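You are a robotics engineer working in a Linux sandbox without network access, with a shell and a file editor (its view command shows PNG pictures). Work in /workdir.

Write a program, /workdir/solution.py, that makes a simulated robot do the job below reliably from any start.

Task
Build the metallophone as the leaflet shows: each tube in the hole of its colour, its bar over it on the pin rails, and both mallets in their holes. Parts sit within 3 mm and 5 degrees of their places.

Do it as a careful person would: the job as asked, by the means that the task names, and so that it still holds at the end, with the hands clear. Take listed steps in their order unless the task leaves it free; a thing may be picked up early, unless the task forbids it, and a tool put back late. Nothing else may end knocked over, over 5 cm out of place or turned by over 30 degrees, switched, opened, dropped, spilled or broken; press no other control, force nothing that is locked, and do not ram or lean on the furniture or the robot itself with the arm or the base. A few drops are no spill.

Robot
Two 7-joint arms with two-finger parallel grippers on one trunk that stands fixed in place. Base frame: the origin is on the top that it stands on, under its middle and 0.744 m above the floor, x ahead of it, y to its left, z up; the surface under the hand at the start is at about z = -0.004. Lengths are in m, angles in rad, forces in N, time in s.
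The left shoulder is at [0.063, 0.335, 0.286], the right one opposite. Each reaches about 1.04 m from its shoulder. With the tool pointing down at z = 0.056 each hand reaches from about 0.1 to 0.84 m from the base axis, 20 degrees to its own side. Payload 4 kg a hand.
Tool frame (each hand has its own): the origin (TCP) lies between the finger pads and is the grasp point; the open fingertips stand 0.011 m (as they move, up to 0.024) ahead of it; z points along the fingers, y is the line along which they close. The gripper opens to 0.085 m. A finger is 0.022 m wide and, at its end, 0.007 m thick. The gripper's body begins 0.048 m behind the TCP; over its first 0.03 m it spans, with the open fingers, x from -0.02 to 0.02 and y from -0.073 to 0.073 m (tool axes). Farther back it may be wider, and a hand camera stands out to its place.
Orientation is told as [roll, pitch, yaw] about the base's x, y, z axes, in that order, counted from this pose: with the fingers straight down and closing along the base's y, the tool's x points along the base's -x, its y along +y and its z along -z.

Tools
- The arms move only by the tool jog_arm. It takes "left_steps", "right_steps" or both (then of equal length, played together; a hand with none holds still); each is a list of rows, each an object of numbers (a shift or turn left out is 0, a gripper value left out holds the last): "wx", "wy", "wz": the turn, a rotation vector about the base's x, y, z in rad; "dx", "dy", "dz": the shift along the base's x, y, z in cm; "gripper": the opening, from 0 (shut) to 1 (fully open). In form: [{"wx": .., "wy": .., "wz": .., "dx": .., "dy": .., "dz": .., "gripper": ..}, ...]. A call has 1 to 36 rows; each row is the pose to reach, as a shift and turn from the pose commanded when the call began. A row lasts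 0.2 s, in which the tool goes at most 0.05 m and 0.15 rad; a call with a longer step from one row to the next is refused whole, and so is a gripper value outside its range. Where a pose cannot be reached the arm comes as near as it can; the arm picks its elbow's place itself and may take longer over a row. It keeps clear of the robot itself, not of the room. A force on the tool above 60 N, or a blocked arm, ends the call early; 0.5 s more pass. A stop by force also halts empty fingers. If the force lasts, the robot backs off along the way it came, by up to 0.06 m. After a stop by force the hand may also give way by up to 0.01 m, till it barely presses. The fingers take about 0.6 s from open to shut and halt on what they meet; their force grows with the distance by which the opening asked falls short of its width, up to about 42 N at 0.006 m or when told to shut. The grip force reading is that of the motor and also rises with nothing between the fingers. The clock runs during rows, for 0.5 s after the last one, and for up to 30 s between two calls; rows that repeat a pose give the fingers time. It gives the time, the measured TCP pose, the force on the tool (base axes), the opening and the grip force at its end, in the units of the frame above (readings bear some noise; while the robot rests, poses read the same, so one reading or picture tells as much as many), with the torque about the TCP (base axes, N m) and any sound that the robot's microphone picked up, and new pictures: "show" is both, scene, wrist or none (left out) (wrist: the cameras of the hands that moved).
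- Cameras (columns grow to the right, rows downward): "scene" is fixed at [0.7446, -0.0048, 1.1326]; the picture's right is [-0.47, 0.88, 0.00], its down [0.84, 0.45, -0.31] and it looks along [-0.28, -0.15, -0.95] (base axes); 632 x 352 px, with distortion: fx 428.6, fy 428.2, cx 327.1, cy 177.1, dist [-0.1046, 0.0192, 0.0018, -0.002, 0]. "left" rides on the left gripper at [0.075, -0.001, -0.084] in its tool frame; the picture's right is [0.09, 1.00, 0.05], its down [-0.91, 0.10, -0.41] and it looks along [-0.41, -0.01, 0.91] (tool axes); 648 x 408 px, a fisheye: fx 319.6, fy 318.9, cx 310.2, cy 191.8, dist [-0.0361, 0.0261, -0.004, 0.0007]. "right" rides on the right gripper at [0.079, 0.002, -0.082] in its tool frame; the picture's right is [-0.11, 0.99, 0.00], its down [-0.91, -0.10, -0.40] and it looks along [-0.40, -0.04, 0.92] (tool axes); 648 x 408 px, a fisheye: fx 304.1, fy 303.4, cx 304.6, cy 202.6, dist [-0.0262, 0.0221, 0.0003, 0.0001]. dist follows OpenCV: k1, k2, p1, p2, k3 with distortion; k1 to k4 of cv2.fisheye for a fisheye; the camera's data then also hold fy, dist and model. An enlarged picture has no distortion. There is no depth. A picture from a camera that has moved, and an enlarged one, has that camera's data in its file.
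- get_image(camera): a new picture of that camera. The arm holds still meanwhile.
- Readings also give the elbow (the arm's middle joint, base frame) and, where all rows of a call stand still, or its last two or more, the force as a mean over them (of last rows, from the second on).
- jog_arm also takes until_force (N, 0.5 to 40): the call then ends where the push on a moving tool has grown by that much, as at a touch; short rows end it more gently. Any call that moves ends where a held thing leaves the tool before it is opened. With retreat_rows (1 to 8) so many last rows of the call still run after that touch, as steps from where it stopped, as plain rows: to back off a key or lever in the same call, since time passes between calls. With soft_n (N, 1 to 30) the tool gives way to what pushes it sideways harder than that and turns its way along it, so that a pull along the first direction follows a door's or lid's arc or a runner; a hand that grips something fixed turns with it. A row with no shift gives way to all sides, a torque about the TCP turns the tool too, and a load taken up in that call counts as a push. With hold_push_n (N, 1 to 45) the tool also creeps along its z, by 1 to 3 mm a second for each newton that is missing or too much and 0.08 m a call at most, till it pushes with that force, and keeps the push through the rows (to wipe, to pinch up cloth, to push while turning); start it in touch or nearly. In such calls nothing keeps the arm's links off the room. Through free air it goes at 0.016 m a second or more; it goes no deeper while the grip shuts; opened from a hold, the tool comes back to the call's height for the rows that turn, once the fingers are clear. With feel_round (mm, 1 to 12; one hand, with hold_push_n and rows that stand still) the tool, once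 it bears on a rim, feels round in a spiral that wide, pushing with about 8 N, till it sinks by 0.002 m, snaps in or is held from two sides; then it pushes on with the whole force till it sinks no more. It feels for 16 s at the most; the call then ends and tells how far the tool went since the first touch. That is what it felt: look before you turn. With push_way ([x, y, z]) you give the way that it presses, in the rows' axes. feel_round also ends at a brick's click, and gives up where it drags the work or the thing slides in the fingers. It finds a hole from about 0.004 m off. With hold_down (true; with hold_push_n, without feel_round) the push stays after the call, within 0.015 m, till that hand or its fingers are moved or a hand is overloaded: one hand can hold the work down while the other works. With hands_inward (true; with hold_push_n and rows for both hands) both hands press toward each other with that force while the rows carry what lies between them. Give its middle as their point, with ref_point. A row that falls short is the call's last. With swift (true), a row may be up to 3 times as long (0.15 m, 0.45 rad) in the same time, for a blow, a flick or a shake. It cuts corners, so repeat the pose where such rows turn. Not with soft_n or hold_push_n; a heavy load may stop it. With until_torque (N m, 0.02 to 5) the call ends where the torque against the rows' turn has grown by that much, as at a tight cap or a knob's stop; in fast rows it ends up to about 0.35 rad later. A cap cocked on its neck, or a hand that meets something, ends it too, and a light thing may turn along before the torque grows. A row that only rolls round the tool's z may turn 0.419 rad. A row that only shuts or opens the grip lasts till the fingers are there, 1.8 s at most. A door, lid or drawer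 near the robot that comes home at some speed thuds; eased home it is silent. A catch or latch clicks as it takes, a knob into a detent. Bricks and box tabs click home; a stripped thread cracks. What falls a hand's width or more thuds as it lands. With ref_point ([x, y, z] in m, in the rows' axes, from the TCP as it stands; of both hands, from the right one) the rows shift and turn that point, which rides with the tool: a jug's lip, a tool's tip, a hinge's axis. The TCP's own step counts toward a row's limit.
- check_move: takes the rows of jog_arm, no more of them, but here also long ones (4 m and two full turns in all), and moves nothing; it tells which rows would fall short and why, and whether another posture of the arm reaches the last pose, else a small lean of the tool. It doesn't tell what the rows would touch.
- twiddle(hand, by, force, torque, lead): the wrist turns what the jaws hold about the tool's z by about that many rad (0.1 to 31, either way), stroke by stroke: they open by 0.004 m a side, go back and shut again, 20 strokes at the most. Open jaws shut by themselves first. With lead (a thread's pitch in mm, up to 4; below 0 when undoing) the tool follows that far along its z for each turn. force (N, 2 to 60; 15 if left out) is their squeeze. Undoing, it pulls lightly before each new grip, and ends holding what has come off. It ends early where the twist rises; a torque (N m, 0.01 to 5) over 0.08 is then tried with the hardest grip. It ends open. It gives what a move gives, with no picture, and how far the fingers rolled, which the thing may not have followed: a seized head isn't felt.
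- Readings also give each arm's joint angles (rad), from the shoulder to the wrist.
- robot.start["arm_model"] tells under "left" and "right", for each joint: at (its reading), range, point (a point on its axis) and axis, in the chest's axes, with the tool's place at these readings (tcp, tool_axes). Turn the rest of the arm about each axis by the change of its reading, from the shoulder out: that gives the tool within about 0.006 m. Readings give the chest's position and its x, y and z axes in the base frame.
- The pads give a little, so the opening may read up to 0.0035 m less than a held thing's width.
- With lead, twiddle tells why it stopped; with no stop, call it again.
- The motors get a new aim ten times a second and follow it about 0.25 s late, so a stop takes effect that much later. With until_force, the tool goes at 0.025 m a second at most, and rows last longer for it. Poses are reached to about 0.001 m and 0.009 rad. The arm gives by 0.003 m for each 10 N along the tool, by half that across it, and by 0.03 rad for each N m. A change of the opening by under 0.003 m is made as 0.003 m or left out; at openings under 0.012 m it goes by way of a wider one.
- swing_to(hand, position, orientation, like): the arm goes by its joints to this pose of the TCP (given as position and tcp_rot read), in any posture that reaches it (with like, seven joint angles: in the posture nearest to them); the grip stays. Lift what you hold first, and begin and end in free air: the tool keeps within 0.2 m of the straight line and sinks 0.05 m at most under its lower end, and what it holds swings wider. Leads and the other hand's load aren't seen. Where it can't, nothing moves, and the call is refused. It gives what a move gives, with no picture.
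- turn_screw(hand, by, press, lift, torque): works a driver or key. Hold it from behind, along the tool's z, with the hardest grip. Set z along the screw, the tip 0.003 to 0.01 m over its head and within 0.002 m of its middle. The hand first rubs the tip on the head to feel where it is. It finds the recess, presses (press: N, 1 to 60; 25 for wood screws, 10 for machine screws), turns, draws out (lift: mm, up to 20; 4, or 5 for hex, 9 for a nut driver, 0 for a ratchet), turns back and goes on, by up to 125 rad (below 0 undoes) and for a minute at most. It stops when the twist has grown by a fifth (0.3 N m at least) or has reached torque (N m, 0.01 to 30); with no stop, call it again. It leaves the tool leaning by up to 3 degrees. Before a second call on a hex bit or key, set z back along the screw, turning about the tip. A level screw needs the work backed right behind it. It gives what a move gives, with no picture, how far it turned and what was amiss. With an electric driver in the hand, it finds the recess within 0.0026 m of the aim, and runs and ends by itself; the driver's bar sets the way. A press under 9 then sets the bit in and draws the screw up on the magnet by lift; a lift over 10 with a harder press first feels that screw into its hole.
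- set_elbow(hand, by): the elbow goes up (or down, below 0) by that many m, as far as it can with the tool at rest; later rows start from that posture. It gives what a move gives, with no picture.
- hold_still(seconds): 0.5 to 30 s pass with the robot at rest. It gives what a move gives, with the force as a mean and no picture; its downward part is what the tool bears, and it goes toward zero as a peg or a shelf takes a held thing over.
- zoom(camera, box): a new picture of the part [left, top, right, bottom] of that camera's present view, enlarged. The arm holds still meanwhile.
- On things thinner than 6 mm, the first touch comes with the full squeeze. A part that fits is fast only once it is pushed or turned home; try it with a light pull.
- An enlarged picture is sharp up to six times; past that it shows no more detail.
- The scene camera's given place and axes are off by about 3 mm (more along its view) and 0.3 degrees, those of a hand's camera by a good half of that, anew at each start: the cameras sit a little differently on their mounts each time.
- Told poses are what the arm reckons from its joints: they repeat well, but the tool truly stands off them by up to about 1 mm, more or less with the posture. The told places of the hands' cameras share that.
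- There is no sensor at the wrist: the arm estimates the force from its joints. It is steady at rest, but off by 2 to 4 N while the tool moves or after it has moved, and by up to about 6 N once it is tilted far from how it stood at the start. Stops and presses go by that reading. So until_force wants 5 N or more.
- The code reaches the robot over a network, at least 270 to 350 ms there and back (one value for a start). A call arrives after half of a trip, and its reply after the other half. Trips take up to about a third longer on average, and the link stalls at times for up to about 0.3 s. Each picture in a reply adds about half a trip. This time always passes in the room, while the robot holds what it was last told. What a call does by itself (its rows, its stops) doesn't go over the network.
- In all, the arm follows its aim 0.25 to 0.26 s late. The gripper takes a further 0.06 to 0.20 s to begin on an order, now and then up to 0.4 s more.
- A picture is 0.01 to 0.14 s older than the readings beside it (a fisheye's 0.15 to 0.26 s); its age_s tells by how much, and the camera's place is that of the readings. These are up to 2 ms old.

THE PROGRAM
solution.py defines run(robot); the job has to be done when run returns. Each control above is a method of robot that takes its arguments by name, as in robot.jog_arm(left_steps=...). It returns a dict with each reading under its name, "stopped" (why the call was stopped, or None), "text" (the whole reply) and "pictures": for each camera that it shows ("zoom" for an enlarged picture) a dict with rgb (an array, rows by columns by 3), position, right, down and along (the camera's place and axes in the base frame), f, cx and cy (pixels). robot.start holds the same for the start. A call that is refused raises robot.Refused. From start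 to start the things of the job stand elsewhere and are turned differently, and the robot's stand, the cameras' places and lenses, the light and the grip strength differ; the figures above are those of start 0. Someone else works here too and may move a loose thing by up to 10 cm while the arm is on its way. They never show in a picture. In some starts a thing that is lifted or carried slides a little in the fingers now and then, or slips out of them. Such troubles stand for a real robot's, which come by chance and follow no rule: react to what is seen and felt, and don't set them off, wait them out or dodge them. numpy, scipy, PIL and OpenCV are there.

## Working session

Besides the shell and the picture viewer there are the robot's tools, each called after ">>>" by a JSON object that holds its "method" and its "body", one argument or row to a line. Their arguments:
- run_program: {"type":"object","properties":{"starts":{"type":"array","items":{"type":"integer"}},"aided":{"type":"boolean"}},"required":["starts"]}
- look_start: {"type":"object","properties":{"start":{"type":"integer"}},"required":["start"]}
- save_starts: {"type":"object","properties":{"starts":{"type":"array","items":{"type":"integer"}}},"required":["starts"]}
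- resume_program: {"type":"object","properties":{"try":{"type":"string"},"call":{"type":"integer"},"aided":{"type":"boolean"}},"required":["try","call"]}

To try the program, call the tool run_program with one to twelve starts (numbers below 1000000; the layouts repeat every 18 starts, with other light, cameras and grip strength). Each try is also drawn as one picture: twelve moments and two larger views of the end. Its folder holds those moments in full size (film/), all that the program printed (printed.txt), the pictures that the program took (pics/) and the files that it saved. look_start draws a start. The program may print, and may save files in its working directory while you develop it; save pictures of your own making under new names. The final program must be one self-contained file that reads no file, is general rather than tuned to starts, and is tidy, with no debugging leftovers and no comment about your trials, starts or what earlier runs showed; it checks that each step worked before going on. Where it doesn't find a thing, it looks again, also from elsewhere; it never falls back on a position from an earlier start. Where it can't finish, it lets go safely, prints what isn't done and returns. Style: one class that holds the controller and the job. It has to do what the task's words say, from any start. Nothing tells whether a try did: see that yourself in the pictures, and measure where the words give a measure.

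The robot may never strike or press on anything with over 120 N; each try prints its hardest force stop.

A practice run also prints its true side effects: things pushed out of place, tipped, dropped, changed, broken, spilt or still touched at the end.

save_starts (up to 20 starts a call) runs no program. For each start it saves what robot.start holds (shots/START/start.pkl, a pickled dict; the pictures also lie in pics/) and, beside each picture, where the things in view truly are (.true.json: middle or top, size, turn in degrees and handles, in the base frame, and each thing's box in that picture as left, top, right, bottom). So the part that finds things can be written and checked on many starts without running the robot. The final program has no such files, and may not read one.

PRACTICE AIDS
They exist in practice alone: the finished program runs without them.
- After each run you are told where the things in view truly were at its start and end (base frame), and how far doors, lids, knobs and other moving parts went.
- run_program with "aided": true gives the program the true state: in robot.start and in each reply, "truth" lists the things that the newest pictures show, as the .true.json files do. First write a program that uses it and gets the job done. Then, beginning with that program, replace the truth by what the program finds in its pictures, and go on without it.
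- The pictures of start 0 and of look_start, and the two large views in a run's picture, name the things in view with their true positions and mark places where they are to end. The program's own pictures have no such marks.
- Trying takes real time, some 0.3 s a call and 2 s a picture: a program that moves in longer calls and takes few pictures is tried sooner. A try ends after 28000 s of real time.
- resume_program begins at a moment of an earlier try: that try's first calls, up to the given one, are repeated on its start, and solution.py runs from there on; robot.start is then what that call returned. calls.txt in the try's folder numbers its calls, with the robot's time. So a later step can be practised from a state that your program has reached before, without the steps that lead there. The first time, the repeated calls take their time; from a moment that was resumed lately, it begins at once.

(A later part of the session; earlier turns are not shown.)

```bash
cd /workdir; ls; ls dev src; wc -l src/*.py; cat dev/mk.sh; cat src/a_head.py src/b_geometry.py
```

```text
__pycache__
dev
pics
runs
shots
solution.py
src
start0
v
dev:
cal0.pkl
cal11.pkl
cal13.pkl
cal17.pkl
cal2.pkl
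cal3.pkl
cal4.pkl
cal7.pkl
cal8.pkl
cal9.pkl
cols.pkl
jl.py
lib0.py
mk.sh
ov.py
probe_base.py
rec.py
sh.py
sol.py
t1.py
t10.py
t11.py
t2.py
t3.py
t4.py
t5.py
t6.py
t7.py
t8.py
t9.py
u.py
world0.pkl
world11.pkl
world13.pkl
world17.pkl
world2.pkl
world3.pkl
world4.pkl
world7.pkl
world8.pkl
world9.pkl
x0.pkl

src:
a_head.py
b_geometry.py
c_shapes.py
d_vision.py
e_search.py
f_arms.py
g_survey.py
h_plan.py
i_work.py
z_tail.py
   50 src/a_head.py
  146 src/b_geometry.py
  148 src/c_shapes.py
  165 src/d_vision.py
  103 src/e_search.py
  215 src/f_arms.py
  186 src/g_survey.py
   82 src/h_plan.py
  109 src/i_work.py
    4 src/z_tail.py
 1208 total
#!/bin/bash
# mk.sh [final]: put the sources together into solution.py
cd /workdir
if [ "$1" = final ]; then cat src/*.py | grep -v '#DEV' > solution.py
else cat src/*.py dev/rec.py > solution.py; fi
cat src/*.py > dev/sol.py
python3 -m py_compile solution.py && wc -l solution.py
"""Build the metallophone in the leaflet's order: tubes, pin rails, bars, mallets.

Every thing is a small model of convex solids. The same models serve to find it in pictures,
to measure it to a fraction of a millimetre, and to keep the hands clear of it.
Lengths are in metres, angles in radians, and poses are 4 x 4 matrices.
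"""
from functools import lru_cache
from heapq import heappop, heappush
from itertools import islice, product
from types import SimpleNamespace as Record

import cv2
import numpy as np
from numpy.linalg import inv, norm
from scipy.ndimage import gaussian_filter1d
from scipy.optimize import least_squares, linear_sum_assignment
from scipy.spatial import ConvexHull
from scipy.spatial.transform import Rotation

HANDS = ("left", "right")
UP = np.array([0.0, 0.0, 1.0])
FINGERS_DOWN = np.diag([-1.0, 1.0, -1.0])
FULL_OPENING = 0.085
ROW_SHIFT, ROW_TURN, ROWS_A_CALL = 0.045, 0.14, 36
STRETCH = (0.262, 0.727)        # usable distances from shoulder to wrist
OVERHEAD = 0.36                 # a tool this high clears all that stands on the table
HOVER = 0.04                    # height over its grip from which a part is measured
EDGE_CONTRAST = 14.0            # grey levels of an edge that counts half
MOUNT_ERRORS = ([[0.005], [0.005]], [[0.002], [0.003]])     # shift and turn: fixed camera, hand's camera
LEVEL = np.diag([0.003, 0.003, 0.0005, 0.001, 0.001, 0.03])     # how a thing that rests level may be off
STEADY = np.diag([0.0015, 0.0015, 0.001, 0.002, 0.002, 0.005])
IN_HAND = np.diag([0.003, 0.0015, 0.003, 0.02, 0.04, 0.02])
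CELL = 0.002                    # grid on which things are searched for

# The kit at its nominal size, from the lowest note to the highest; its true size is measured.
COLOURS = {"red": (160, 62, 56), "orange": (190, 105, 58), "yellow": (192, 155, 58), "green": (82, 125, 76),
           "teal": (75, 125, 128), "blue": (68, 83, 145), "purple": (115, 80, 140), "pink": (190, 122, 143)}
FELT, RUBBER = (105, 42, 45), (62, 55, 52)
TUBE_LENGTHS = 0.082 * 2 ** (-np.array([0, 2, 4, 5, 7, 9, 11, 12]) / 12)
HOLE_PITCH = 0.037
HOLES_X = (np.arange(8) - 3.5) * HOLE_PITCH
DOWELS = np.array([[-0.156, 0.0497], [0.156, 0.03265]])
PINS_Y = np.interp(HOLES_X, *DOWELS.T)
MALLET_HOLE = (0.1733, 0.06215)
FRAME_HEIGHT, FOOT_HEIGHT, DOWEL_HEIGHT, COLLAR_HEIGHT = 0.1004, 0.008, 0.0139, 0.0102
RAIL_HEIGHT, FELT_HEIGHT, PIN_HEIGHT = 0.0165, 0.002, 0.0143
BAR_WIDTH, BAR_HEIGHT, RACK_HEIGHT = 0.028, 0.0061, 0.012
BALL_RADIUS, SHAFT_LENGTH = 0.0125, 0.1957


# ---------------------------------------------------------------- poses and solids

def place(position=(0, 0, 0), turn=(0, 0, 0)):
    """A 4 x 4 pose from a position and a rotation vector."""
    pose = np.eye(4)
    pose[:3, :3] = cv2.Rodrigues(np.array(turn, float))[0]
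    pose[:3, 3] = position
    return pose


def carry(pose, points):
    return points @ pose[:3, :3].T + pose[:3, 3]


def nudge(pose, shift=(0, 0, 0), turn=(0, 0, 0)):
    """The pose shifted, and turned about its own origin, in the outer axes."""
    out = place(turn=turn) @ pose
    out[:3, 3] = pose[:3, 3] + shift
    return out


def gap(start, end):
    """The shift and the turn that nudge one pose into another."""
    return end[:3, 3] - start[:3, 3], Rotation.from_matrix(end[:3, :3] @ start[:3, :3].T).as_rotvec()


def unit(vectors):
    return vectors / (norm(vectors, axis=-1, keepdims=True) + 1e-12)


def lattice(*axes):
    return np.stack(np.meshgrid(*axes, indexing="ij"), -1).reshape(-1, len(axes)).astype(float)


def spread(reach, step):
    count = int(round(reach / step))
    return np.arange(-count, count + 1) * step


def circle(radius, centre=(0, 0, 0), corners=32):
    angles = np.arange(corners) * 2 * np.pi / corners
    return np.c_[np.cos(angles), np.sin(angles), 0 * angles] * radius + centre


def rectangle(half_x, half_y, centre=(0, 0, 0)):
    return np.array([[1, 1, 0], [-1, 1, 0], [-1, -1, 0], [1, -1, 0]]) * [half_x, half_y, 0] + centre


def along_loop(loop, spacing):
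    """Evenly spaced points on a closed polygon, and its direction at each."""
    sides = np.roll(loop, -1, 0) - loop
    ends = np.r_[0, np.cumsum(norm(sides, axis=1))]
    count = max(int(ends[-1] / spacing), 16)
    stations = (np.arange(count) + 0.37) * ends[-1] / count
    side = np.searchsorted(ends, stations, "right") - 1
    ways = unit(sides[side])
    return loop[side] + ways * (stations - ends[side])[:, None], ways


def solid(points):
    """The convex hull of some points."""
    planes = np.unique(ConvexHull(points).equations.round(7), axis=0)
    return Record(points=points, planes=planes, low=points.min(0), high=points.max(0))


def block(half_x, half_y, bottom, top, at=(0, 0)):
    return solid(np.vstack([rectangle(half_x, half_y, (*at, z)) for z in (bottom, top)]))


def lathe(profile, at=(0, 0), corners=32):
    """An upright convex solid of revolution, from (radius, height) pairs."""
    return solid(np.vstack([circle(radius, (*at, z), corners) for radius, z in profile]))


def clearance(centres, radii, bodies, enough=0.03):
    """How far each sphere is from the bodies, which are (solids, pose) pairs."""
    radii = np.broadcast_to(radii, centres.shape[:-1])
    room = np.full(radii.shape, enough)
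    for solids, pose in bodies:
        corners = carry(pose, np.vstack([one.points for one in solids]))
        outside = np.maximum(corners.min(0) - centres, centres - corners.max(0))
        near = outside.max(-1) < radii + enough
        local = carry(inv(pose), centres[near])
        for one in solids if len(local) else ():
            distance = (local @ one.planes[:, :3].T + one.planes[:, 3]).max(1)
            to_box = norm(local - local.clip(one.low, one.high), axis=1)
            distance = np.where(to_box > 0, np.maximum(distance, to_box), distance)
            room[near] = np.minimum(room[near], distance - radii[near])
    return room


def hidden(points, eye, bodies, skin=0.0):
    """Which points lie behind the bodies, grown by a skin, when seen from the eye."""
    behind = np.zeros(len(points), bool)
    for solids, pose in bodies:
        start = carry(inv(pose), eye)
        rays = carry(inv(pose), points) - start
        ways = unit(rays)
        for one in solids:
            middle = (one.low + one.high) / 2 - start
            bound = norm(one.high - one.low) / 2 + abs(skin)
            near = np.flatnonzero((middle @ middle - (ways @ middle) ** 2 < bound ** 2) & ~behind)
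            rate = rays[near] @ one.planes[:, :3].T + 1e-12
            meet = -(one.planes[:, :3] @ start + one.planes[:, 3] - skin) / rate
            enter = np.where(rate < 0, meet, 0).max(1, initial=0)
            behind[near] = enter < np.where(rate > 0, meet, 1).min(1, initial=1)
    return behind


def silhouette(one, eye):
    """The corners of a solid that make its outline for the eye."""
    normal = one.planes[np.argmax(one.planes @ np.r_[eye, 1]), :3]
    first = unit(np.cross(normal, np.eye(3)[np.argmin(abs(normal))]))
    rays = one.points - eye
    flat = rays @ np.c_[first, np.cross(normal, first)] / (rays @ normal)[:, None]
    flat = (flat - flat.mean(0)).astype(np.float32)
    return one.points[cv2.convexHull(flat, returnPoints=False)[:, 0]]


def thinned(path, shift, turn):
    """Drop poses from a path as far as the steps that remain stay this short."""
    kept = [path[0]]
    for pose, after in zip(path[1:], path[2:]):
        if any(norm(change) >= most for change, most in zip(gap(kept[-1], after), (shift, turn))):
            kept.append(pose)
        elif unit(pose[:3, 3] - kept[-1][:3, 3]) @ (leg := after[:3, 3] - pose[:3, 3]) < 0.9 * norm(leg) - 0.001:
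            kept.append(pose)
    return kept[1:] + [path[-1]]


def in_axes(pose, changes):
    """Rows of shifts and turns, given in the axes of a pose, in the outer axes."""
    return changes @ np.kron(np.eye(2), pose[:3, :3].T)


def cheapest_first(options, surcharge):
    """Yield (cost, option) pairs by rising cost; the slow surcharge is only worked out for those in question."""
    queue = sorted((cost, index, False) for index, (cost, _) in enumerate(options) if cost < np.inf)
    while queue:
        cost, index, complete = heappop(queue)
        if complete:
            yield cost, options[index][1]
        elif (cost := cost + surcharge(options[index][1])) < np.inf:
            heappush(queue, (cost, index, True))
```

```bash
cd /workdir; cat src/c_shapes.py src/d_vision.py
```

```text
# ---------------------------------------------------------------- the things

def make_shape(size, drawn, marks=(), undrawn=(), paint=(), tips=(), level=0.0, width=0.0, entry=0.0):
    """A thing's model, scaled to its size.

    drawn: solids whose outline shows; marks: further visible loops; paint: points that bear its colour;
    level: height of the face that shows from above; width: what the fingers span;
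    tips: points that must meet the hole or the pins; entry: how far above its seat they first do.
    """
    drawn, undrawn = ([solid(one.points * size) for one in solids] for solids in (drawn, undrawn))
    return Record(drawn=drawn, solids=drawn + undrawn, marks=[loop * size for loop in marks],
                  paint=np.reshape(paint, (-1, 3)) * size, tips=np.reshape(tips, (-1, 3)) * size,
                  level=level * size, width=width * size, entry=entry * size)


def frame_shape(size):
    """Origin in the middle of the top face, x towards the high notes, y towards the back."""
    dowel = [(0.00383, 0), (0.00383, DOWEL_HEIGHT - 0.002), (0.0026, DOWEL_HEIGHT)]
    dowels = [lathe(dowel, (x, y * side), 16) for x, y in DOWELS for side in (1, -1)]
    rings = [circle(radius, (x, 0, 0)) for x in HOLES_X for radius in (0.0172, 0.0129)]
    holes = [circle(0.0041, (MALLET_HOLE[0], MALLET_HOLE[1] * side, 0)) for side in (1, -1)]
    legs = [block(half_x, half_y, -FRAME_HEIGHT, top, (x * side, 0)) for side in (1, -1)
            for x, half_x, half_y, top in ((0.146, 0.007, 0.072, -0.012), (0.158, 0.023, 0.083, FOOT_HEIGHT - FRAME_HEIGHT))]
    return make_shape(size, [block(0.1853, 0.0777, -0.012, 0)] + dowels, rings + holes, legs,
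                      paint=[circle(0.0152, (x, 0, 0)) for x in HOLES_X])


def tube_shape(size, note):
    """Origin in the middle of the collar."""
    top = COLLAR_HEIGHT / 2
    foot = top - TUBE_LENGTHS[note]
    collar = lathe([(0.0143, top), (0.0148, top - 0.0005), (0.0148, -top)])
    pipe = lathe([(0.0119, -top), (0.0119, foot + 0.0008), (0.0111, foot)])
    paint = [circle(0.0126, (0, 0, top), 24), circle(0.0149, corners=12),
             *(circle(0.012, (0, 0, foot * share), 12) for share in (0.35, 0.6))]
    return make_shape(size, [collar, pipe], [circle(0.0106, (0, 0, top))], paint=np.vstack(paint),
                      tips=(0, 0, foot), level=top, width=0.0295, entry=-top - foot)


def rail_shape(size):
    """Origin in the middle of the wood, x along it."""
    half, top = norm(DOWELS[1] - DOWELS[0]) / 2, RAIL_HEIGHT / 2
    felt = top + FELT_HEIGHT
    pin = [(0.0023, felt), (0.0023, felt + PIN_HEIGHT - 0.002), (0.0013, felt + PIN_HEIGHT)]
    solids = [block(half + 0.0118, 0.0078, -top, top), block(half - 0.0102, 0.0059, top, felt)]
    solids += [lathe(pin, (x * half / DOWELS[1, 0], 0), 12) for x in HOLES_X]
    return make_shape(size, solids, [circle(0.00445, (x, 0, top)) for x in (-half, half)],
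                      paint=lattice((HOLES_X[1:, None] - [0.014, 0.023]).ravel(), [-0.002, 0.002], [felt]),
                      tips=[(-half, 0, -top), (half, 0, -top)], level=top, width=0.0156, entry=DOWEL_HEIGHT)


def bar_shape(size, note):
    """Origin in its middle, x along it towards the top of its letter."""
    hole, top = PINS_Y[note], BAR_HEIGHT / 2
    stations = np.outer([-1, 1], [0.014, hole / 2 + 0.004, hole - 0.008, hole + 0.01, hole * 1.6]).ravel()
    return make_shape(size, [block(hole / 0.554, BAR_WIDTH / 2, -top, top)],
                      [circle(0.0032, (x, 0, z)) for x in (-hole, hole) for z in (-top, top)],
                      paint=lattice(stations, [-0.008, 0, 0.008], [-top, top]),
                      tips=[(-hole, 0, -top), (hole, 0, -top)], level=top, width=BAR_WIDTH, entry=PIN_HEIGHT)


def mallet_shape(size):
    """Origin in the middle of the ball, with the shaft hanging down."""
    ball = lathe([(BALL_RADIUS * np.sin(a), BALL_RADIUS * np.cos(a)) for a in np.linspace(0.15, 3, 12)], corners=20)
    shaft = lathe([(0.0035, -BALL_RADIUS), (0.0035, 0.001 - SHAFT_LENGTH), (0.0026, -SHAFT_LENGTH)], corners=16)
    return make_shape(size, [ball, shaft], paint=ball.points[::5], tips=(0, 0, -SHAFT_LENGTH),
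                      width=2 * BALL_RADIUS, entry=FRAME_HEIGHT - FOOT_HEIGHT)


def leaflet_shape(size):
    """Origin on the table, under the middle of its lower edge; it leans back towards y."""
    slope = place((0, 0, 0.002), (np.pi / 3, 0, 0))
    board = solid(carry(slope, block(0.21, 0.1485, -0.003, 0, (0, 0.1485)).points))
    return make_shape(size, [board], undrawn=[solid(np.vstack([board.points, board.points * [1, 1, 0]]) * [0.8, 1, 1])])


def make_parts(size):
    """The loose parts in the leaflet's order.

    seats: where on the frame it may go; stands: heights of its origin over the table when it is laid out;
    bite: how far past its origin the fingertips go; skin: points that span it.
    """
    def part(name, shape, colour, seats, stands, bite):
        kind, corners = name.split()[-1], np.vstack([one.points for one in shape.solids])
        spans = zip(corners.min(0), corners.max(0))
        return Record(name=name, kind=kind, round=kind in ("tube", "mallet"), shape=shape, colour=colour, bite=bite,
                      skin=lattice(*(np.linspace(low, high, int((high - low) / 0.015) + 2) for low, high in spans)),
                      seats=[place(np.multiply(at, size), UP * yaw) for *at, yaw in seats],
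                      stands=np.multiply(stands, size), pose=None, seated=False)

    slant = np.arctan2(*(DOWELS[1] - DOWELS[0])[::-1])
    on_dowels = [(0, DOWELS[:, 1].mean() * side, RAIL_HEIGHT / 2, slant * side) for side in (1, -1)]
    in_holes = [(MALLET_HOLE[0], MALLET_HOLE[1] * side, SHAFT_LENGTH + FOOT_HEIGHT - FRAME_HEIGHT, 0) for side in (1, -1)]
    on_felt = RAIL_HEIGHT + FELT_HEIGHT + BAR_HEIGHT / 2
    tubes, bars, rails, mallets = [], [], [], []
    for note, (name, colour) in enumerate(COLOURS.items()):
        tubes.append(part(f"{name} tube", tube_shape(size, note), colour, [(HOLES_X[note], 0, COLLAR_HEIGHT / 2, 0)],
                          [TUBE_LENGTHS[note] - COLLAR_HEIGHT / 2], 0.007))
        bars.append(part(f"{name} bar", bar_shape(size, note), colour, [(HOLES_X[note], 0, on_felt, np.pi / 2)],
                         [RACK_HEIGHT + BAR_HEIGHT / 2, BAR_HEIGHT / 2], 0.004))
    for name in ("first", "second"):
        rails.append(part(f"{name} rail", rail_shape(size), FELT, on_dowels, [RAIL_HEIGHT / 2], 0.004))
        mallets.append(part(f"{name} mallet", mallet_shape(size), RUBBER, in_holes, [SHAFT_LENGTH], 0.009))
    return tubes + rails + bars + mallets


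def finger_length(opening):
    """How far the fingertips stand ahead of the tool's origin; they swing on an arc."""
    return 0.0572 * np.sqrt(1 - (opening / 0.1144 - 0.092) ** 2) - 0.0324


@lru_cache
def gripper_spheres(opening):
    """Gripper, camera and wrist as rows of x, y, z and radius in the tool's frame."""
    half, tip = opening / 2, finger_length(opening)
    rows = [(x, half + 0.0036, tip - back, 0.0036)
            for x in np.linspace(-0.0074, 0.0074, 4) for back in np.arange(0.0036, 0.036, 0.005)]
    rows += [(0, half + 0.008, tip - back, 0.0065) for back in np.arange(0.012, 0.042, 0.007)]
    links = [(0.011, (half + 0.011, tip - 0.044), (0.013, -0.075)), (0.006, (0.062, tip - 0.096), (0.04, -0.085)),
             (0.006, (half + 0.028, tip - 0.05), (0.062, tip - 0.096))]
    rows += [(x * side, *at, 0.008) for x, *ends in links for side in (1, -1) for at in np.linspace(*ends, 5)]
    rows += [(0, half + 0.018, tip - 0.047, 0.009), (0, 0.012, -0.062, 0.015), (0, 0.026, -0.082, 0.016),
             (-0.042, 0.004, -0.096, 0.016), (0.066, 0.011, -0.155, 0.016), (0.066, 0.032, -0.155, 0.016)]
    rows += [(x, -y, z, radius) for x, y, z, radius in rows]
    rows += [(*at, 0.012) for at in circle(0.027, (0, 0, -0.113), 10)]
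    rows += [(0, 0, -back, 0.04) for back in np.arange(0.135, 0.3, 0.03)]
    return np.array(rows + [(0.082, 0, -0.1, 0.021), (0.055, 0, -0.118, 0.01)])


def hand_room(tools, opening, bodies, load=()):
    """The free room round the hand, and round some points that ride with it, at each pose."""
    tools = np.array(tools)
    spheres = np.vstack([gripper_spheres(opening), np.pad(np.reshape(load, (-1, 3)), ((0, 0), (0, 1)))])
    centres = spheres[:, :3] @ tools[:, :3, :3].transpose(0, 2, 1) + tools[:, None, :3, 3]
    return clearance(centres, spheres[:, 3], bodies).min(1)


def tool_pose(position, angles):
    """The tool's pose from a position and roll, pitch and yaw as the robot tells them."""
    pose = place(position)
    pose[:3, :3] = Rotation.from_euler("xyz", angles).as_matrix() @ FINGERS_DOWN
    return pose


def tool_angles(pose):
    return Rotation.from_matrix(pose[:3, :3] @ FINGERS_DOWN).as_euler("xyz")


# ---------------------------------------------------------------- pictures

def make_view(picture, camera):
    """A picture with its lens and its pose; mask is false where it shows nothing of the room."""
    pose = place(picture["position"])
    axes = np.c_[picture["right"], picture["down"], picture["along"]]
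    pose[:3, :3] = Rotation.from_matrix(axes).as_matrix()
    rgb = np.asarray(picture["rgb"], np.float32)
    void = cv2.morphologyEx((rgb.max(2) < 1).astype(np.uint8), cv2.MORPH_OPEN, np.ones((5, 5)))
    labels = cv2.connectedComponents(np.pad(void, 1, constant_values=1))[1]
    mask = cv2.erode((labels != labels[0, 0]).astype(np.uint8), np.ones((11, 11)))[1:-1, 1:-1].copy()
    return Record(camera=camera, rgb=rgb * 110 / max(np.percentile(rgb.mean(2), 75), 25), mask=mask,
                  told=pose, pose=pose, fisheye=picture.get("model") == "fisheye",
                  focal=np.array([picture["f"], picture.get("fy", picture["f"])]),
                  middle=np.array([picture["cx"], picture["cy"]]) - 0.5,
                  dist=np.r_[picture.get("dist", []), np.zeros(5)], fields={})


def project(view, points):
    """Pixel places of points; those far outside the lens's field get a place off the picture."""
    x, y, z = np.moveaxis((points - view.pose[:3, 3]) @ view.pose[:3, :3], -1, 0)
    k, off_axis = view.dist, np.hypot(x, y) + 1e-9
    if view.fisheye:
        angle = np.arctan2(off_axis, z)
        square, valid = angle * angle, angle < 1.25
        gain = angle * (1 + square * (k[0] + square * (k[1] + square * (k[2] + square * k[3])))) / off_axis
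        u, v = x * gain, y * gain
    else:
        valid = z > 0.7 * off_axis
        x, y = x / np.where(valid, z, 1), y / np.where(valid, z, 1)
        square = x * x + y * y
        gain = 1 + square * (k[0] + square * (k[1] + square * k[4]))
        u = x * gain + 2 * k[2] * x * y + k[3] * (square + 2 * x * x)
        v = y * gain + 2 * k[3] * x * y + k[2] * (square + 2 * y * y)
    return np.where(valid[..., None], np.stack([u, v], -1) * view.focal + view.middle, -999.0)


def sample(image, pixels, how=cv2.INTER_LINEAR):
    """The image at the given places; zero outside of it."""
    flat = pixels.reshape(-1, 2).astype(np.float32)
    rows = np.pad(flat, ((0, 1024 - len(flat) % 1024), (0, 0))).reshape(-1, 1024, 2)
    values = cv2.remap(image, rows, None, how).reshape(-1, *image.shape[2:])
    return values[:len(flat)].reshape(pixels.shape[:-1] + image.shape[2:])


def in_sight(view, points):
    return sample(view.mask, project(view, points), cv2.INTER_NEAREST) > 0


def edge_field(rgb, blur):
    """Edge directions as vectors of the doubled angle; their length nears 1 at a clear edge."""
    smooth = cv2.GaussianBlur(rgb, (0, 0), blur) * (2.5 * np.hypot(blur, 0.8))
    across, down = (cv2.Scharr(smooth, -1, *order, scale=1 / 32) for order in ((1, 0), (0, 1)))
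    xx, yy, xy = (np.einsum("ijk,ijk->ij", a, b) for a, b in ((across, across), (down, down), (across, down)))
    return np.dstack([xx - yy, 2 * xy]) / (xx + yy + EDGE_CONTRAST ** 2)[..., None]


def field_of(view, blur):
    blur = 2 ** (round(2 * np.log2(max(blur, 0.7))) / 2)
    if blur not in view.fields:
        view.fields[blur] = edge_field(view.rgb, blur).astype(np.float32)
    return view.fields[blur]


def doubled(ways):
    """What edge_field holds on edges that run along these unit vectors."""
    return np.stack([ways[..., 1] ** 2 - ways[..., 0] ** 2, -2 * ways[..., 0] * ways[..., 1]], -1)


def outline(view, shape, pose, others, spacing):
    """Points of a shape's edges that the view should show, and their directions, in its own frame."""
    eye = view.pose[:3, 3]
    loops = [silhouette(one, carry(inv(pose), eye)) for one in shape.drawn] + shape.marks
    points, ways = map(np.vstack, zip(*(along_loop(loop, spacing) for loop in loops)))
    keep = np.flatnonzero(in_sight(view, carry(pose, points)))
    keep = keep[~hidden(carry(pose, points[keep]), eye, [(shape.solids, pose)], -0.00005)]
    keep = keep[~hidden(carry(pose, points[keep]), eye, others, 0.0007)]
    return points[keep], ways[keep]


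def agreement(views, shape, poses, others=(), slack=0.0, spacing=0.002):
    """For each of some like poses, how well the shape's edges show (0 to 1), give or take the slack."""
    poses = np.array(poses)
    middle = poses[len(poses) // 2]
    total, count = np.zeros(len(poses)), 0
    for view in views:
        points, ways = outline(view, shape, middle, others, spacing)
        if len(points) < 8:
            continue
        field = field_of(view, slack * view.focal[0] / norm(middle[:3, 3] - view.pose[:3, 3]))
        for first in range(0, len(poses), 500):
            some = poses[first:first + 500]
            here, ahead = (project(view, at @ some[:, :3, :3].transpose(0, 2, 1) + some[:, None, :3, 3])
                           for at in (points, points + 1e-4 * ways))
            total[first:first + 500] += (sample(field, here) * doubled(unit(ahead - here))).sum((1, 2))
        count += len(points)
    return total / max(count, 16)


def nearest_edges(view, points, ways, reach):
    """Search across each expected edge. Gives the pixel found, the normal, metres a pixel and a weight."""
    pixels = project(view, points)
    runs = unit(project(view, points + 1e-4 * ways) - pixels)
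    normals = runs[:, ::-1] * [1, -1]
    size = norm(points - view.pose[:3, 3], axis=1) / view.focal[0]
    span = np.maximum(reach / size, 1.5)
    steps = spread(span.max() + 3, 0.5)
    lines = pixels[:, None] + steps[:, None] * normals[:, None]
    profile = sum(sample(view.rgb, lines + side * runs[:, None]) for side in (-1.2, 0, 1.2)) / 3
    slope = 7 * norm(gaussian_filter1d(profile, 1.8, axis=1, order=1, mode="nearest"), axis=2)
    slope *= sample(view.mask, lines, cv2.INTER_NEAREST)
    before, here, after = slope[:, :-2], slope[:, 1:-1], slope[:, 2:]
    offset = abs(steps[1:-1]) / span[:, None]
    merit = here / np.hypot(here, 4 * EDGE_CONTRAST) * (1 - 0.5 * offset ** 2)
    merit *= (here >= before) & (here > after) & (before * after > 0) & (offset <= 1)
    best = np.arange(len(points)), merit.argmax(1)
    fine = 0.25 * (after - before)[best] / ((2 * here - before - after)[best] + 1e-6)
    found = pixels + (steps[1:-1][best[1]] + fine.clip(-0.5, 0.5))[:, None] * normals
    weight = here[best] ** 2 / (here[best] ** 2 + EDGE_CONTRAST ** 2) * (merit[best] > 0)
    return found, normals, size, weight


def fit(views, shape, pose, freedom, others=(), reach=0.002, spacing=0.001):
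    """Pull a shape onto the edges in the pictures.

    Each row of freedom is a shift and a turn by which the pose may well be wrong.
    """
    def posed(amounts):
        change = amounts @ freedom
        return nudge(pose, change[:3], change[3:])

    def misses(amounts):
        trial = posed(amounts)
        return np.concatenate([((project(view, carry(trial, points)) - found) * normals).sum(1)
                               for view, points, found, normals, _, _ in matches])

    amounts = np.zeros(len(freedom))
    for share in (1, 0.7, 0.45, 0.3, 0.2):
        matches, now = [], posed(amounts)
        for view in views:
            points, ways = outline(view, shape, now, others, spacing)
            if len(points) >= 8:
                edges = nearest_edges(view, carry(now, points), ways @ now[:3, :3].T, reach * share)
                matches.append((view, points, *edges))
        if not matches:
            break
        sizes, weights = (np.concatenate([match[at] for match in matches]) for at in (4, 5))
        usual = np.maximum(0.35 * reach * share / sizes, 0.5)
        for _ in range(4):
            miss = misses(amounts)
            slopes = np.stack([misses(amounts + 0.01 * step) - miss for step in np.eye(len(amounts))], 1) / 0.01
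            pull = slopes.T * weights / (usual ** 2 + miss ** 2) * min(1, 25 / len(miss))
            amounts -= np.linalg.solve(pull @ slopes + np.eye(len(amounts)), pull @ miss + amounts)
    return posed(amounts)


def mask_out(view, spheres):
    rays = unit(spheres[:, :3] - view.pose[:3, 3])
    first = unit(np.cross(rays, view.pose[:3, 0]))
    discs = circle(1, corners=12)[:, :2] @ np.stack([first, np.cross(rays, first)], 1)
    for rim in project(view, spheres[:, None, :3] + discs * spheres[:, None, 3:]):
        if rim.min() > -999:
            cv2.fillConvexPoly(view.mask, rim.round().astype(np.int32), 0)
```

```bash
cd /workdir; cat src/e_search.py src/f_arms.py
```

```text
def plan_view(view, cells, others):
    """The picture laid onto a level grid of points, and how much it can be trusted at each."""
    eye, pixels = view.pose[:3, 3], project(view, cells)
    drop = eye[2] - cells[0, 0, 2]
    coarseness = ((cells - eye) ** 2).sum(-1) / (view.focal[0] * drop)
    seen = sample(view.mask, pixels, cv2.INTER_NEAREST)
    steps = np.array([cells[0, 1] - cells[0, 0], cells[1, 0] - cells[0, 0]])
    for solids, pose in others:
        for one in solids:
            rays = carry(pose, one.points) - eye
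            if rays[:, 2].min() > -drop:
                shadow = (eye - rays * drop / rays[:, 2:].clip(None, -0.02) - cells[0, 0]) @ steps.T / CELL ** 2
                cv2.fillConvexPoly(seen, cv2.convexHull(shadow.astype(np.int32)), 0)
    smooth = cv2.GaussianBlur(view.rgb, (0, 0), max(0.4 * CELL * view.focal[0] / drop, 0.3))
    trust = cv2.erode(seen, np.ones((3, 3))) / (1 + (coarseness / 0.0025) ** 4)
    return sample(smooth, pixels), trust.astype(np.float32)


def footprint(shape, rest):
    """Edge points, their directions and painted points of a resting shape, seen from above."""
    eye = carry(inv(rest), 10 * UP)
    loops = [silhouette(one, eye) for one in shape.drawn] + shape.marks
    points, ways = map(np.vstack, zip(*(along_loop(loop, CELL) for loop in loops)))
    shown, painted = (~hidden(at, eye, [(shape.solids, np.eye(4))], -0.00005) for at in (points, shape.paint))
    return carry(rest, points[shown]), ways[shown] @ rest[:3, :3].T, carry(rest, shape.paint[painted])


def search(views, shape, area, heights, colour=None, rest=np.eye(4), yaws=(0,), others=(), edges=1.0, count=3):
    """Slide a resting shape over an area, which is a pose and two half lengths.

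    Gives the best (score, pose) pairs; the shape's origin lies at one of the heights.
    """
    ground, half_x, half_y = area
    xs, ys = spread(half_x, CELL), spread(half_y, CELL)
    cells = carry(ground, lattice(xs, ys, [0])).reshape(len(xs), len(ys), 3).transpose(1, 0, 2).copy()
    points, ways, paint = footprint(shape, rest)
    radius = int(norm(points[:, :2], axis=1).max() / CELL) + 2
    found = []
    for height in heights:
        cells[..., 2] = height + shape.level * abs(rest[2, 2])
        evidence, weight = np.zeros(cells.shape, np.float32), 0.15
        for view in views:
            rgb, trust = plan_view(view, cells, others)
            evidence[..., :2] += edge_field(rgb, 0.7) * trust[..., None]
            if colour is not None:
                evidence[..., 2] += likeness(rgb * view.balance, colour) * trust
            weight += trust
        evidence = np.pad(evidence / weight[..., None], ((radius, radius), (radius, radius), (0, 0)))
        best, best_yaw = np.full(cells.shape[:2], -9, np.float32), np.zeros(cells.shape[:2])
        for yaw in yaws:
            turn = place(turn=(0, 0, yaw))[:2, :3].T
            stamp = np.zeros((2 * radius + 1, 2 * radius + 1, 3), np.float32)
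            column, row = (points @ turn / CELL + radius).round().astype(int).T
            np.add.at(stamp[..., :2], (row, column), edges * doubled(unit(ways @ turn)) / len(points))
            column, row = (paint @ turn / CELL + radius).round().astype(int).T
            np.add.at(stamp[..., 2], (row, column), 1 / max(len(paint), 1))
            score = cv2.matchTemplate(evidence, stamp, cv2.TM_CCORR)
            best_yaw[score > best] = yaw
            best = np.maximum(best, score)
        for _ in range(count):
            _, score, _, (column, row) = cv2.minMaxLoc(best)
            pose = ground @ place(turn=(0, 0, best_yaw[row, column])) @ rest
            pose[:3, 3] = (*cells[row, column, :2], height)
            found.append((score, pose))
            body = points @ place(turn=(0, 0, best_yaw[row, column]))[:2, :3].T / CELL + (column, row)
            body = (body[:, None] + lattice([-2, 3], [-2, 3])).reshape(-1, 2)
            cv2.fillConvexPoly(best, cv2.convexHull(body.astype(np.int32)), -9)
    return sorted(found, key=lambda pair: -pair[0])[:count]


def tint(rgb):
    """Hue and saturation as a complex number."""
    red, green, blue = np.moveaxis(np.asarray(rgb, np.float32), -1, 0)
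    return (red - (green + blue) / 2 + 0.866j * (green - blue)) / ((red + green + blue) / 3 + 15)


def likeness(rgb, colour):
    """How much like a colour these are, from 0 to 1. Shade and glare count far less than hue."""
    wanted = tint(colour)
    off = (tint(rgb) - wanted) * np.exp(-1j * np.angle(wanted))
    shade = np.log((np.mean(rgb, -1) + 15) / (np.mean(colour) + 15))
    return 1 / (1 + (off.real / (0.12 + 0.3 * abs(wanted))) ** 2 + (off.imag / 0.17) ** 2 + (shade / 0.8) ** 2)


def colours_at(view, shape, pose, others=()):
    """The colours at a shape's painted points; not a number where they are hidden."""
    points, eye = carry(pose, shape.paint), view.pose[:3, 3]
    unseen = hidden(points, eye, [(shape.solids, pose)], -0.0002) | hidden(points, eye, others)
    return np.where((in_sight(view, points) & ~unseen)[:, None], sample(view.rgb, project(view, points)), np.nan)


def best_of(views, shape, pose, changes, others=(), slack=0.0, spacing=0.004):
    """The score and pose of that change (a shift and a turn) which suits the pictures best."""
    poses = [nudge(pose, change[:3], change[3:]) for change in changes]
    scores = agreement(views, shape, poses, others, slack, spacing)
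    return scores.max(), poses[scores.argmax()]


def slides(reach, step, yaw=0.0, yaw_step=1.0, rise=0.0):
    """Changes of a thing that stays level."""
    return lattice(spread(reach, step), spread(reach, step), spread(rise, 2 * step), [0], [0], spread(yaw, yaw_step))


# ---------------------------------------------------------------- the controller and the job

class MetallophoneBuilder:
    def __init__(self, robot):
        self.robot = robot
        self.readings = dict(robot.start)
        self.aim = {hand: self.tool(hand) for hand in HANDS}
        self.arms = {hand: self.measure_arm(hand) for hand in HANDS}
        self.cameras = {name: Record(lens=make_view(picture, name), error=np.eye(4), balance=np.ones(3, np.float32))
                        for name, picture in robot.start["pictures"].items()}
        for hand in HANDS:
            self.cameras[hand].mount = inv(self.tool(hand)) @ self.cameras[hand].lens.told
        trunk = [lathe([(0.054, -0.01), (0.054, 0.05)]), block(0.085, 0.029, 0.05, 0.125, (-0.035, 0)),
                 lathe([(0.02, 0.1), (0.02, 1.0)], (-0.004, 0))]
        trunk += [lathe([(0.055, -0.01), (0.055, 0.33)], arm.shoulder[:2]) for arm in self.arms.values()]
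        self.size, self.table = 1.0, 0.0
        self.frame = self.leaflet = None
        self.parts, self.ground, self.furniture = [], [], [(trunk, np.eye(4))]
        self.held, self.unreached = None, []

    # ------------------------------------------------------------ the arms

    def measure_arm(self, hand):
        model = self.robot.start["arm_model"][hand]
        joints = np.array(model["point"]) + self.readings["chest position"]
        return Record(shoulder=np.r_[joints[0, :2], joints[1, 2]], upper=norm(joints[3] - joints[1]),
                      fore=norm(joints[5] - joints[3]), wrist=norm(np.subtract(model["tcp"], model["point"][5])),
                      sense=np.sign(np.dot(model["axis"][6], np.array(model["tool_axes"])[2])))

    def tool(self, hand):
        return tool_pose(self.readings[hand + "_position"], self.readings[hand + "_tcp_rot"])

    def opening(self, hand):
        return self.readings[hand + "_gripper_width"]

    def posture(self, hand, tool):
        """The arm with its elbow up: how far it stretches, how its wrist bends, and its last joint's twist."""
        arm = self.arms[hand]
        wrist = tool[:3, 3] - arm.wrist * tool[:3, 2]
        stretch, out = norm(wrist - arm.shoulder), unit(wrist - arm.shoulder)
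        ahead = min((stretch ** 2 + arm.upper ** 2 - arm.fore ** 2) / (2 * stretch), arm.upper)
        elbow = arm.shoulder + ahead * out + np.sqrt(arm.upper ** 2 - ahead ** 2) * unit(UP - out[2] * out)
        x, y, z = unit(wrist - elbow) @ tool[:3, :3]
        return Record(stretch=stretch, elbow=elbow, wrist=wrist, bend=np.arccos(z), twist=np.arctan2(y, x))

    def arm_spheres(self, hand, elbow, wrist):
        centres = np.vstack([np.linspace(self.arms[hand].shoulder, elbow, 10), np.linspace(elbow, wrist, 8)])
        return np.c_[centres, np.full(len(centres), 0.048)]

    def within_reach(self, hand, tool, spare=0.0):
        """The pose, shifted on the level as far as the arm's length needs."""
        out = self.posture(hand, tool).wrist - self.arms[hand].shoulder
        least, most = (np.sqrt(max(bound ** 2 - out[2] ** 2, 0.03)) for bound in np.add(STRETCH, [spare, -spare]))
        level = out * [1, 1, 0]
        return nudge(tool, unit(level) * np.clip(norm(level), least, most) - level)

    def rows(self, hand, poses):
        changes = (gap(self.aim[hand], pose) for pose in poses)
        return [dict(zip(("dx", "dy", "dz", "wx", "wy", "wz"), np.r_[100 * shift, turn].tolist()))
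                for shift, turn in changes]

    def move(self, hand, poses, opening=None, step=ROW_SHIFT, rest=0, **stops):
        """Go through the poses in straight lines and then stand for some rows. False if it was stopped."""
        path, last = [], self.aim[hand]
        for pose in poses:
            shift, turn = gap(last, pose)
            count = int(max(norm(shift) / step, norm(turn) / ROW_TURN)) + 1
            path += [nudge(last, shift * share, turn * share) for share in np.arange(1, count + 1) / count]
            last = pose
        path += [last] * rest
        for first in range(0, len(path), ROWS_A_CALL):
            some = path[first:first + ROWS_A_CALL]
            rows = self.rows(hand, some)
            if opening is not None:
                rows[0]["gripper"] = min(opening / FULL_OPENING, 1.0)
            reply = self.robot.jog_arm(**{hand + "_steps": rows}, **stops)
            self.readings.update(reply)
            shift, turn = gap(some[-1], self.tool(hand))
            if reply["stopped"] or norm(shift) > 0.004 or norm(turn) > 0.03:
                self.aim[hand] = self.tool(hand)
                return False
            self.aim[hand] = nudge(some[-1], shift / 4, turn / 4)
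        return True

    def set_fingers(self, hand, opening):
        return self.move(hand, [], opening, rest=1)

    def raise_elbow(self, hand):
        """Keep the arm's links high above the things on the table."""
        wanted = self.posture(hand, self.tool(hand)).elbow - self.readings[hand + "_elbow"]
        if norm(wanted) > 0.07 and wanted[2] > 0.012:
            try:
                self.readings.update(self.robot.set_elbow(hand=hand, by=float(wanted[2])))
            except self.robot.Refused:
                pass

    def bodies(self, without=None, built=(True, False)):
        """The known things; built picks the frame with what sits on it, the others, or both."""
        things = [(self.frame, True), (self.leaflet, False), *((part, part.seated) for part in self.parts)]
        return [(thing.shape.solids, thing.pose) for thing, on_frame in things
                if thing is not None and thing is not without and thing.pose is not None and on_frame in built]

    def arm_room(self, hand, tools, without=None):
        """The free room round the arm's links at each pose of the tool."""
        postures = [self.posture(hand, tool) for tool in tools]
        links = np.array([self.arm_spheres(hand, posture.elbow, posture.wrist) for posture in postures])
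        return clearance(links[..., :3], links[..., 3], self.bodies(without)).min(1)

    def room(self, hand, tools, opening, part=None, grip=None):
        """The free room round the arm, the hand and the part in its grip, at each pose."""
        load = carry(inv(grip), part.skin) if part else ()
        return np.minimum(hand_room(tools, opening, self.bodies(part) + self.furniture + self.ground, load),
                          self.arm_room(hand, tools, part))

    def route(self, hand, start, twist, goal, opening, part=None, grip=None):
        """Poses that lead up, across and down to the goal, as low as is safe. The wrist turns the free way."""
        first, last = tool_angles(start), tool_angles(goal)
        shoulder = self.arms[hand].shoulder
        bearings = [np.arctan2(*(end[1::-1, 3] - shoulder[1::-1])) for end in (start, goal)]
        spin = self.posture(hand, goal).twist - twist + bearings[1] - bearings[0]
        last[2] += 2 * np.pi * round((first[2] + spin - last[2]) / (2 * np.pi))
        lowest = max(start[2, 3], goal[2, 3], 0 if self.ground else OVERHEAD)
        ends = self.room(hand, [start, goal], opening, part, grip)
        best = None
        for height, berth in product(np.arange(lowest, max(lowest, OVERHEAD) + 0.13, 0.03), (0, 0.17)):
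            tops = [np.r_[end[:2, 3], height] for end in (start, goal)]
            count = int(max(norm(tops[1] - tops[0]) / 0.02, norm(last - first) / 0.065)) + 2
            across = np.linspace(*tops, count)
            across[:, :2] = unit(across[:, :2]) * np.maximum(norm(across[:, :2], axis=1), berth)[:, None]
            corners = [tool_pose(*both) for both in zip([tops[0], *across, tops[1]],
                                                        [first, *np.linspace(first, last, count), last])]
            path = [start]
            for corner in [self.within_reach(hand, corner) for corner in corners] + [goal]:
                shift = corner[:3, 3] - path[-1][:3, 3]
                path += [nudge(corner, -back) for back in np.linspace(shift, 0, int(norm(shift) / 0.021) + 2)[1:]]
            places = np.array(path)[:, :3, 3]
            wanted = np.min([np.full(len(path), 0.015), *(free - 0.002 + 0.05 * norm(places - at, axis=1)
                                                          for free, at in zip(ends, places[[0, -1]]))], 0)
            spare = (self.room(hand, path, opening, part, grip) - wanted).min()
            if best is None or spare > best[0] + 0.001 or spare >= 0:
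                best = spare, path
            if spare >= 0:
                break
        return best[1] if best[0] > -0.008 else None

    def twist(self, hand):
        return -self.arms[hand].sense * self.readings[hand + "_joint angles"][6]

    def travel(self, hand, goal, opening=None):
        """Take the hand, with what it holds, to a pose in free air and let it come to rest."""
        load = (self.held.part, self.held.grip) if self.held and self.held.hand == hand else ()
        path = self.route(hand, self.aim[hand], self.twist(hand), goal, opening or self.opening(hand), *load)
        if path is None or not self.move(hand, thinned(path, ROW_SHIFT, ROW_TURN), opening, rest=2):
            return False
        self.raise_elbow(hand)
        return True

    def park(self, hand):
        """Wait high up at the arm's own side, out of the other arm's way."""
        side = np.sign(self.arms[hand].shoulder[1])
        spot = np.array([0.26, 0.55 * side, OVERHEAD + 0.04])
        if norm(self.tool(hand)[:3, 3] - spot) > 0.03:
            self.travel(hand, tool_pose(spot, (0, 0, 0.83 * side + np.pi + np.clip(self.twist(hand), -2.4, 2.4))))

    # ------------------------------------------------------------ the cameras

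    def camera_now(self, name):
        camera = self.cameras[name]
        told = self.tool(name) @ camera.mount if name in HANDS else camera.lens.told
        return Record(**{**vars(camera.lens), "pose": told @ camera.error})

    def look(self, name, points=None):
        """A new picture, enlarged on some points if any are given, with the robot masked out."""
        if points is None:
            picture = self.robot.get_image(camera=name)["pictures"][name]
        else:
            lens = self.camera_now(name)
            limit = np.array(lens.mask.shape[::-1])
            pixels = project(lens, points)
            pixels = pixels[pixels[:, 0] > -999].clip(0, limit) if pixels.max() > -999 else limit[None] / 2
            low, high = (pixels.min(0) - 12).clip(0, limit - 40), (pixels.max(0) + 12).clip(40, limit)
            picture = self.robot.zoom(camera=name, box=[int(edge) for edge in (*low, *high)])["pictures"]["zoom"]
        view = self.corrected(make_view(picture, name))
        for hand in HANDS:
            tool, spheres = self.tool(hand), gripper_spheres(self.opening(hand))
            if hand == name:
                spheres = spheres[spheres[:, 2] > -0.09]
            spheres = np.c_[carry(tool, spheres[:, :3]), spheres[:, 3] * 1.25 + 0.0015]
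            if hand != name:
                links = self.arm_spheres(hand, self.readings[hand + "_elbow"], self.posture(hand, tool).wrist)
                spheres = np.vstack([spheres, links]) + [0, 0, 0, 0.008]
            mask_out(view, spheres)
        return view

    def corrected(self, view):
        camera = self.cameras[view.camera]
        view.pose, view.balance = view.told @ camera.error, camera.balance
        return view

    def overview(self):
        for hand in HANDS:
            self.park(hand)
        return self.look("scene")

    def look_down_on(self, hand, target, twist, height=OVERHEAD, lean=0.0):
        """Take the hand's camera to where it sees the target from above, or as near as the arm comes."""
        out = target - self.arms[hand].shoulder
        tool = tool_pose(np.r_[target[:2], height], (0, -lean, np.arctan2(out[1], out[0]) + np.pi + twist))
        camera = tool @ self.cameras[hand].mount
        ray = camera[:3, :3] @ [0, -0.15, 1]
        tool[:3, 3] += target - camera[:3, 3] - ray * (target[2] - camera[2, 3]) / ray[2]
        tool[0, 3] = max(tool[0, 3], 0.2 + 0.3 * max(tool[0, 2], 0))
        self.park(HANDS[hand == "left"])
        return self.travel(hand, self.within_reach(hand, tool, 0.025), FULL_OPENING)
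```

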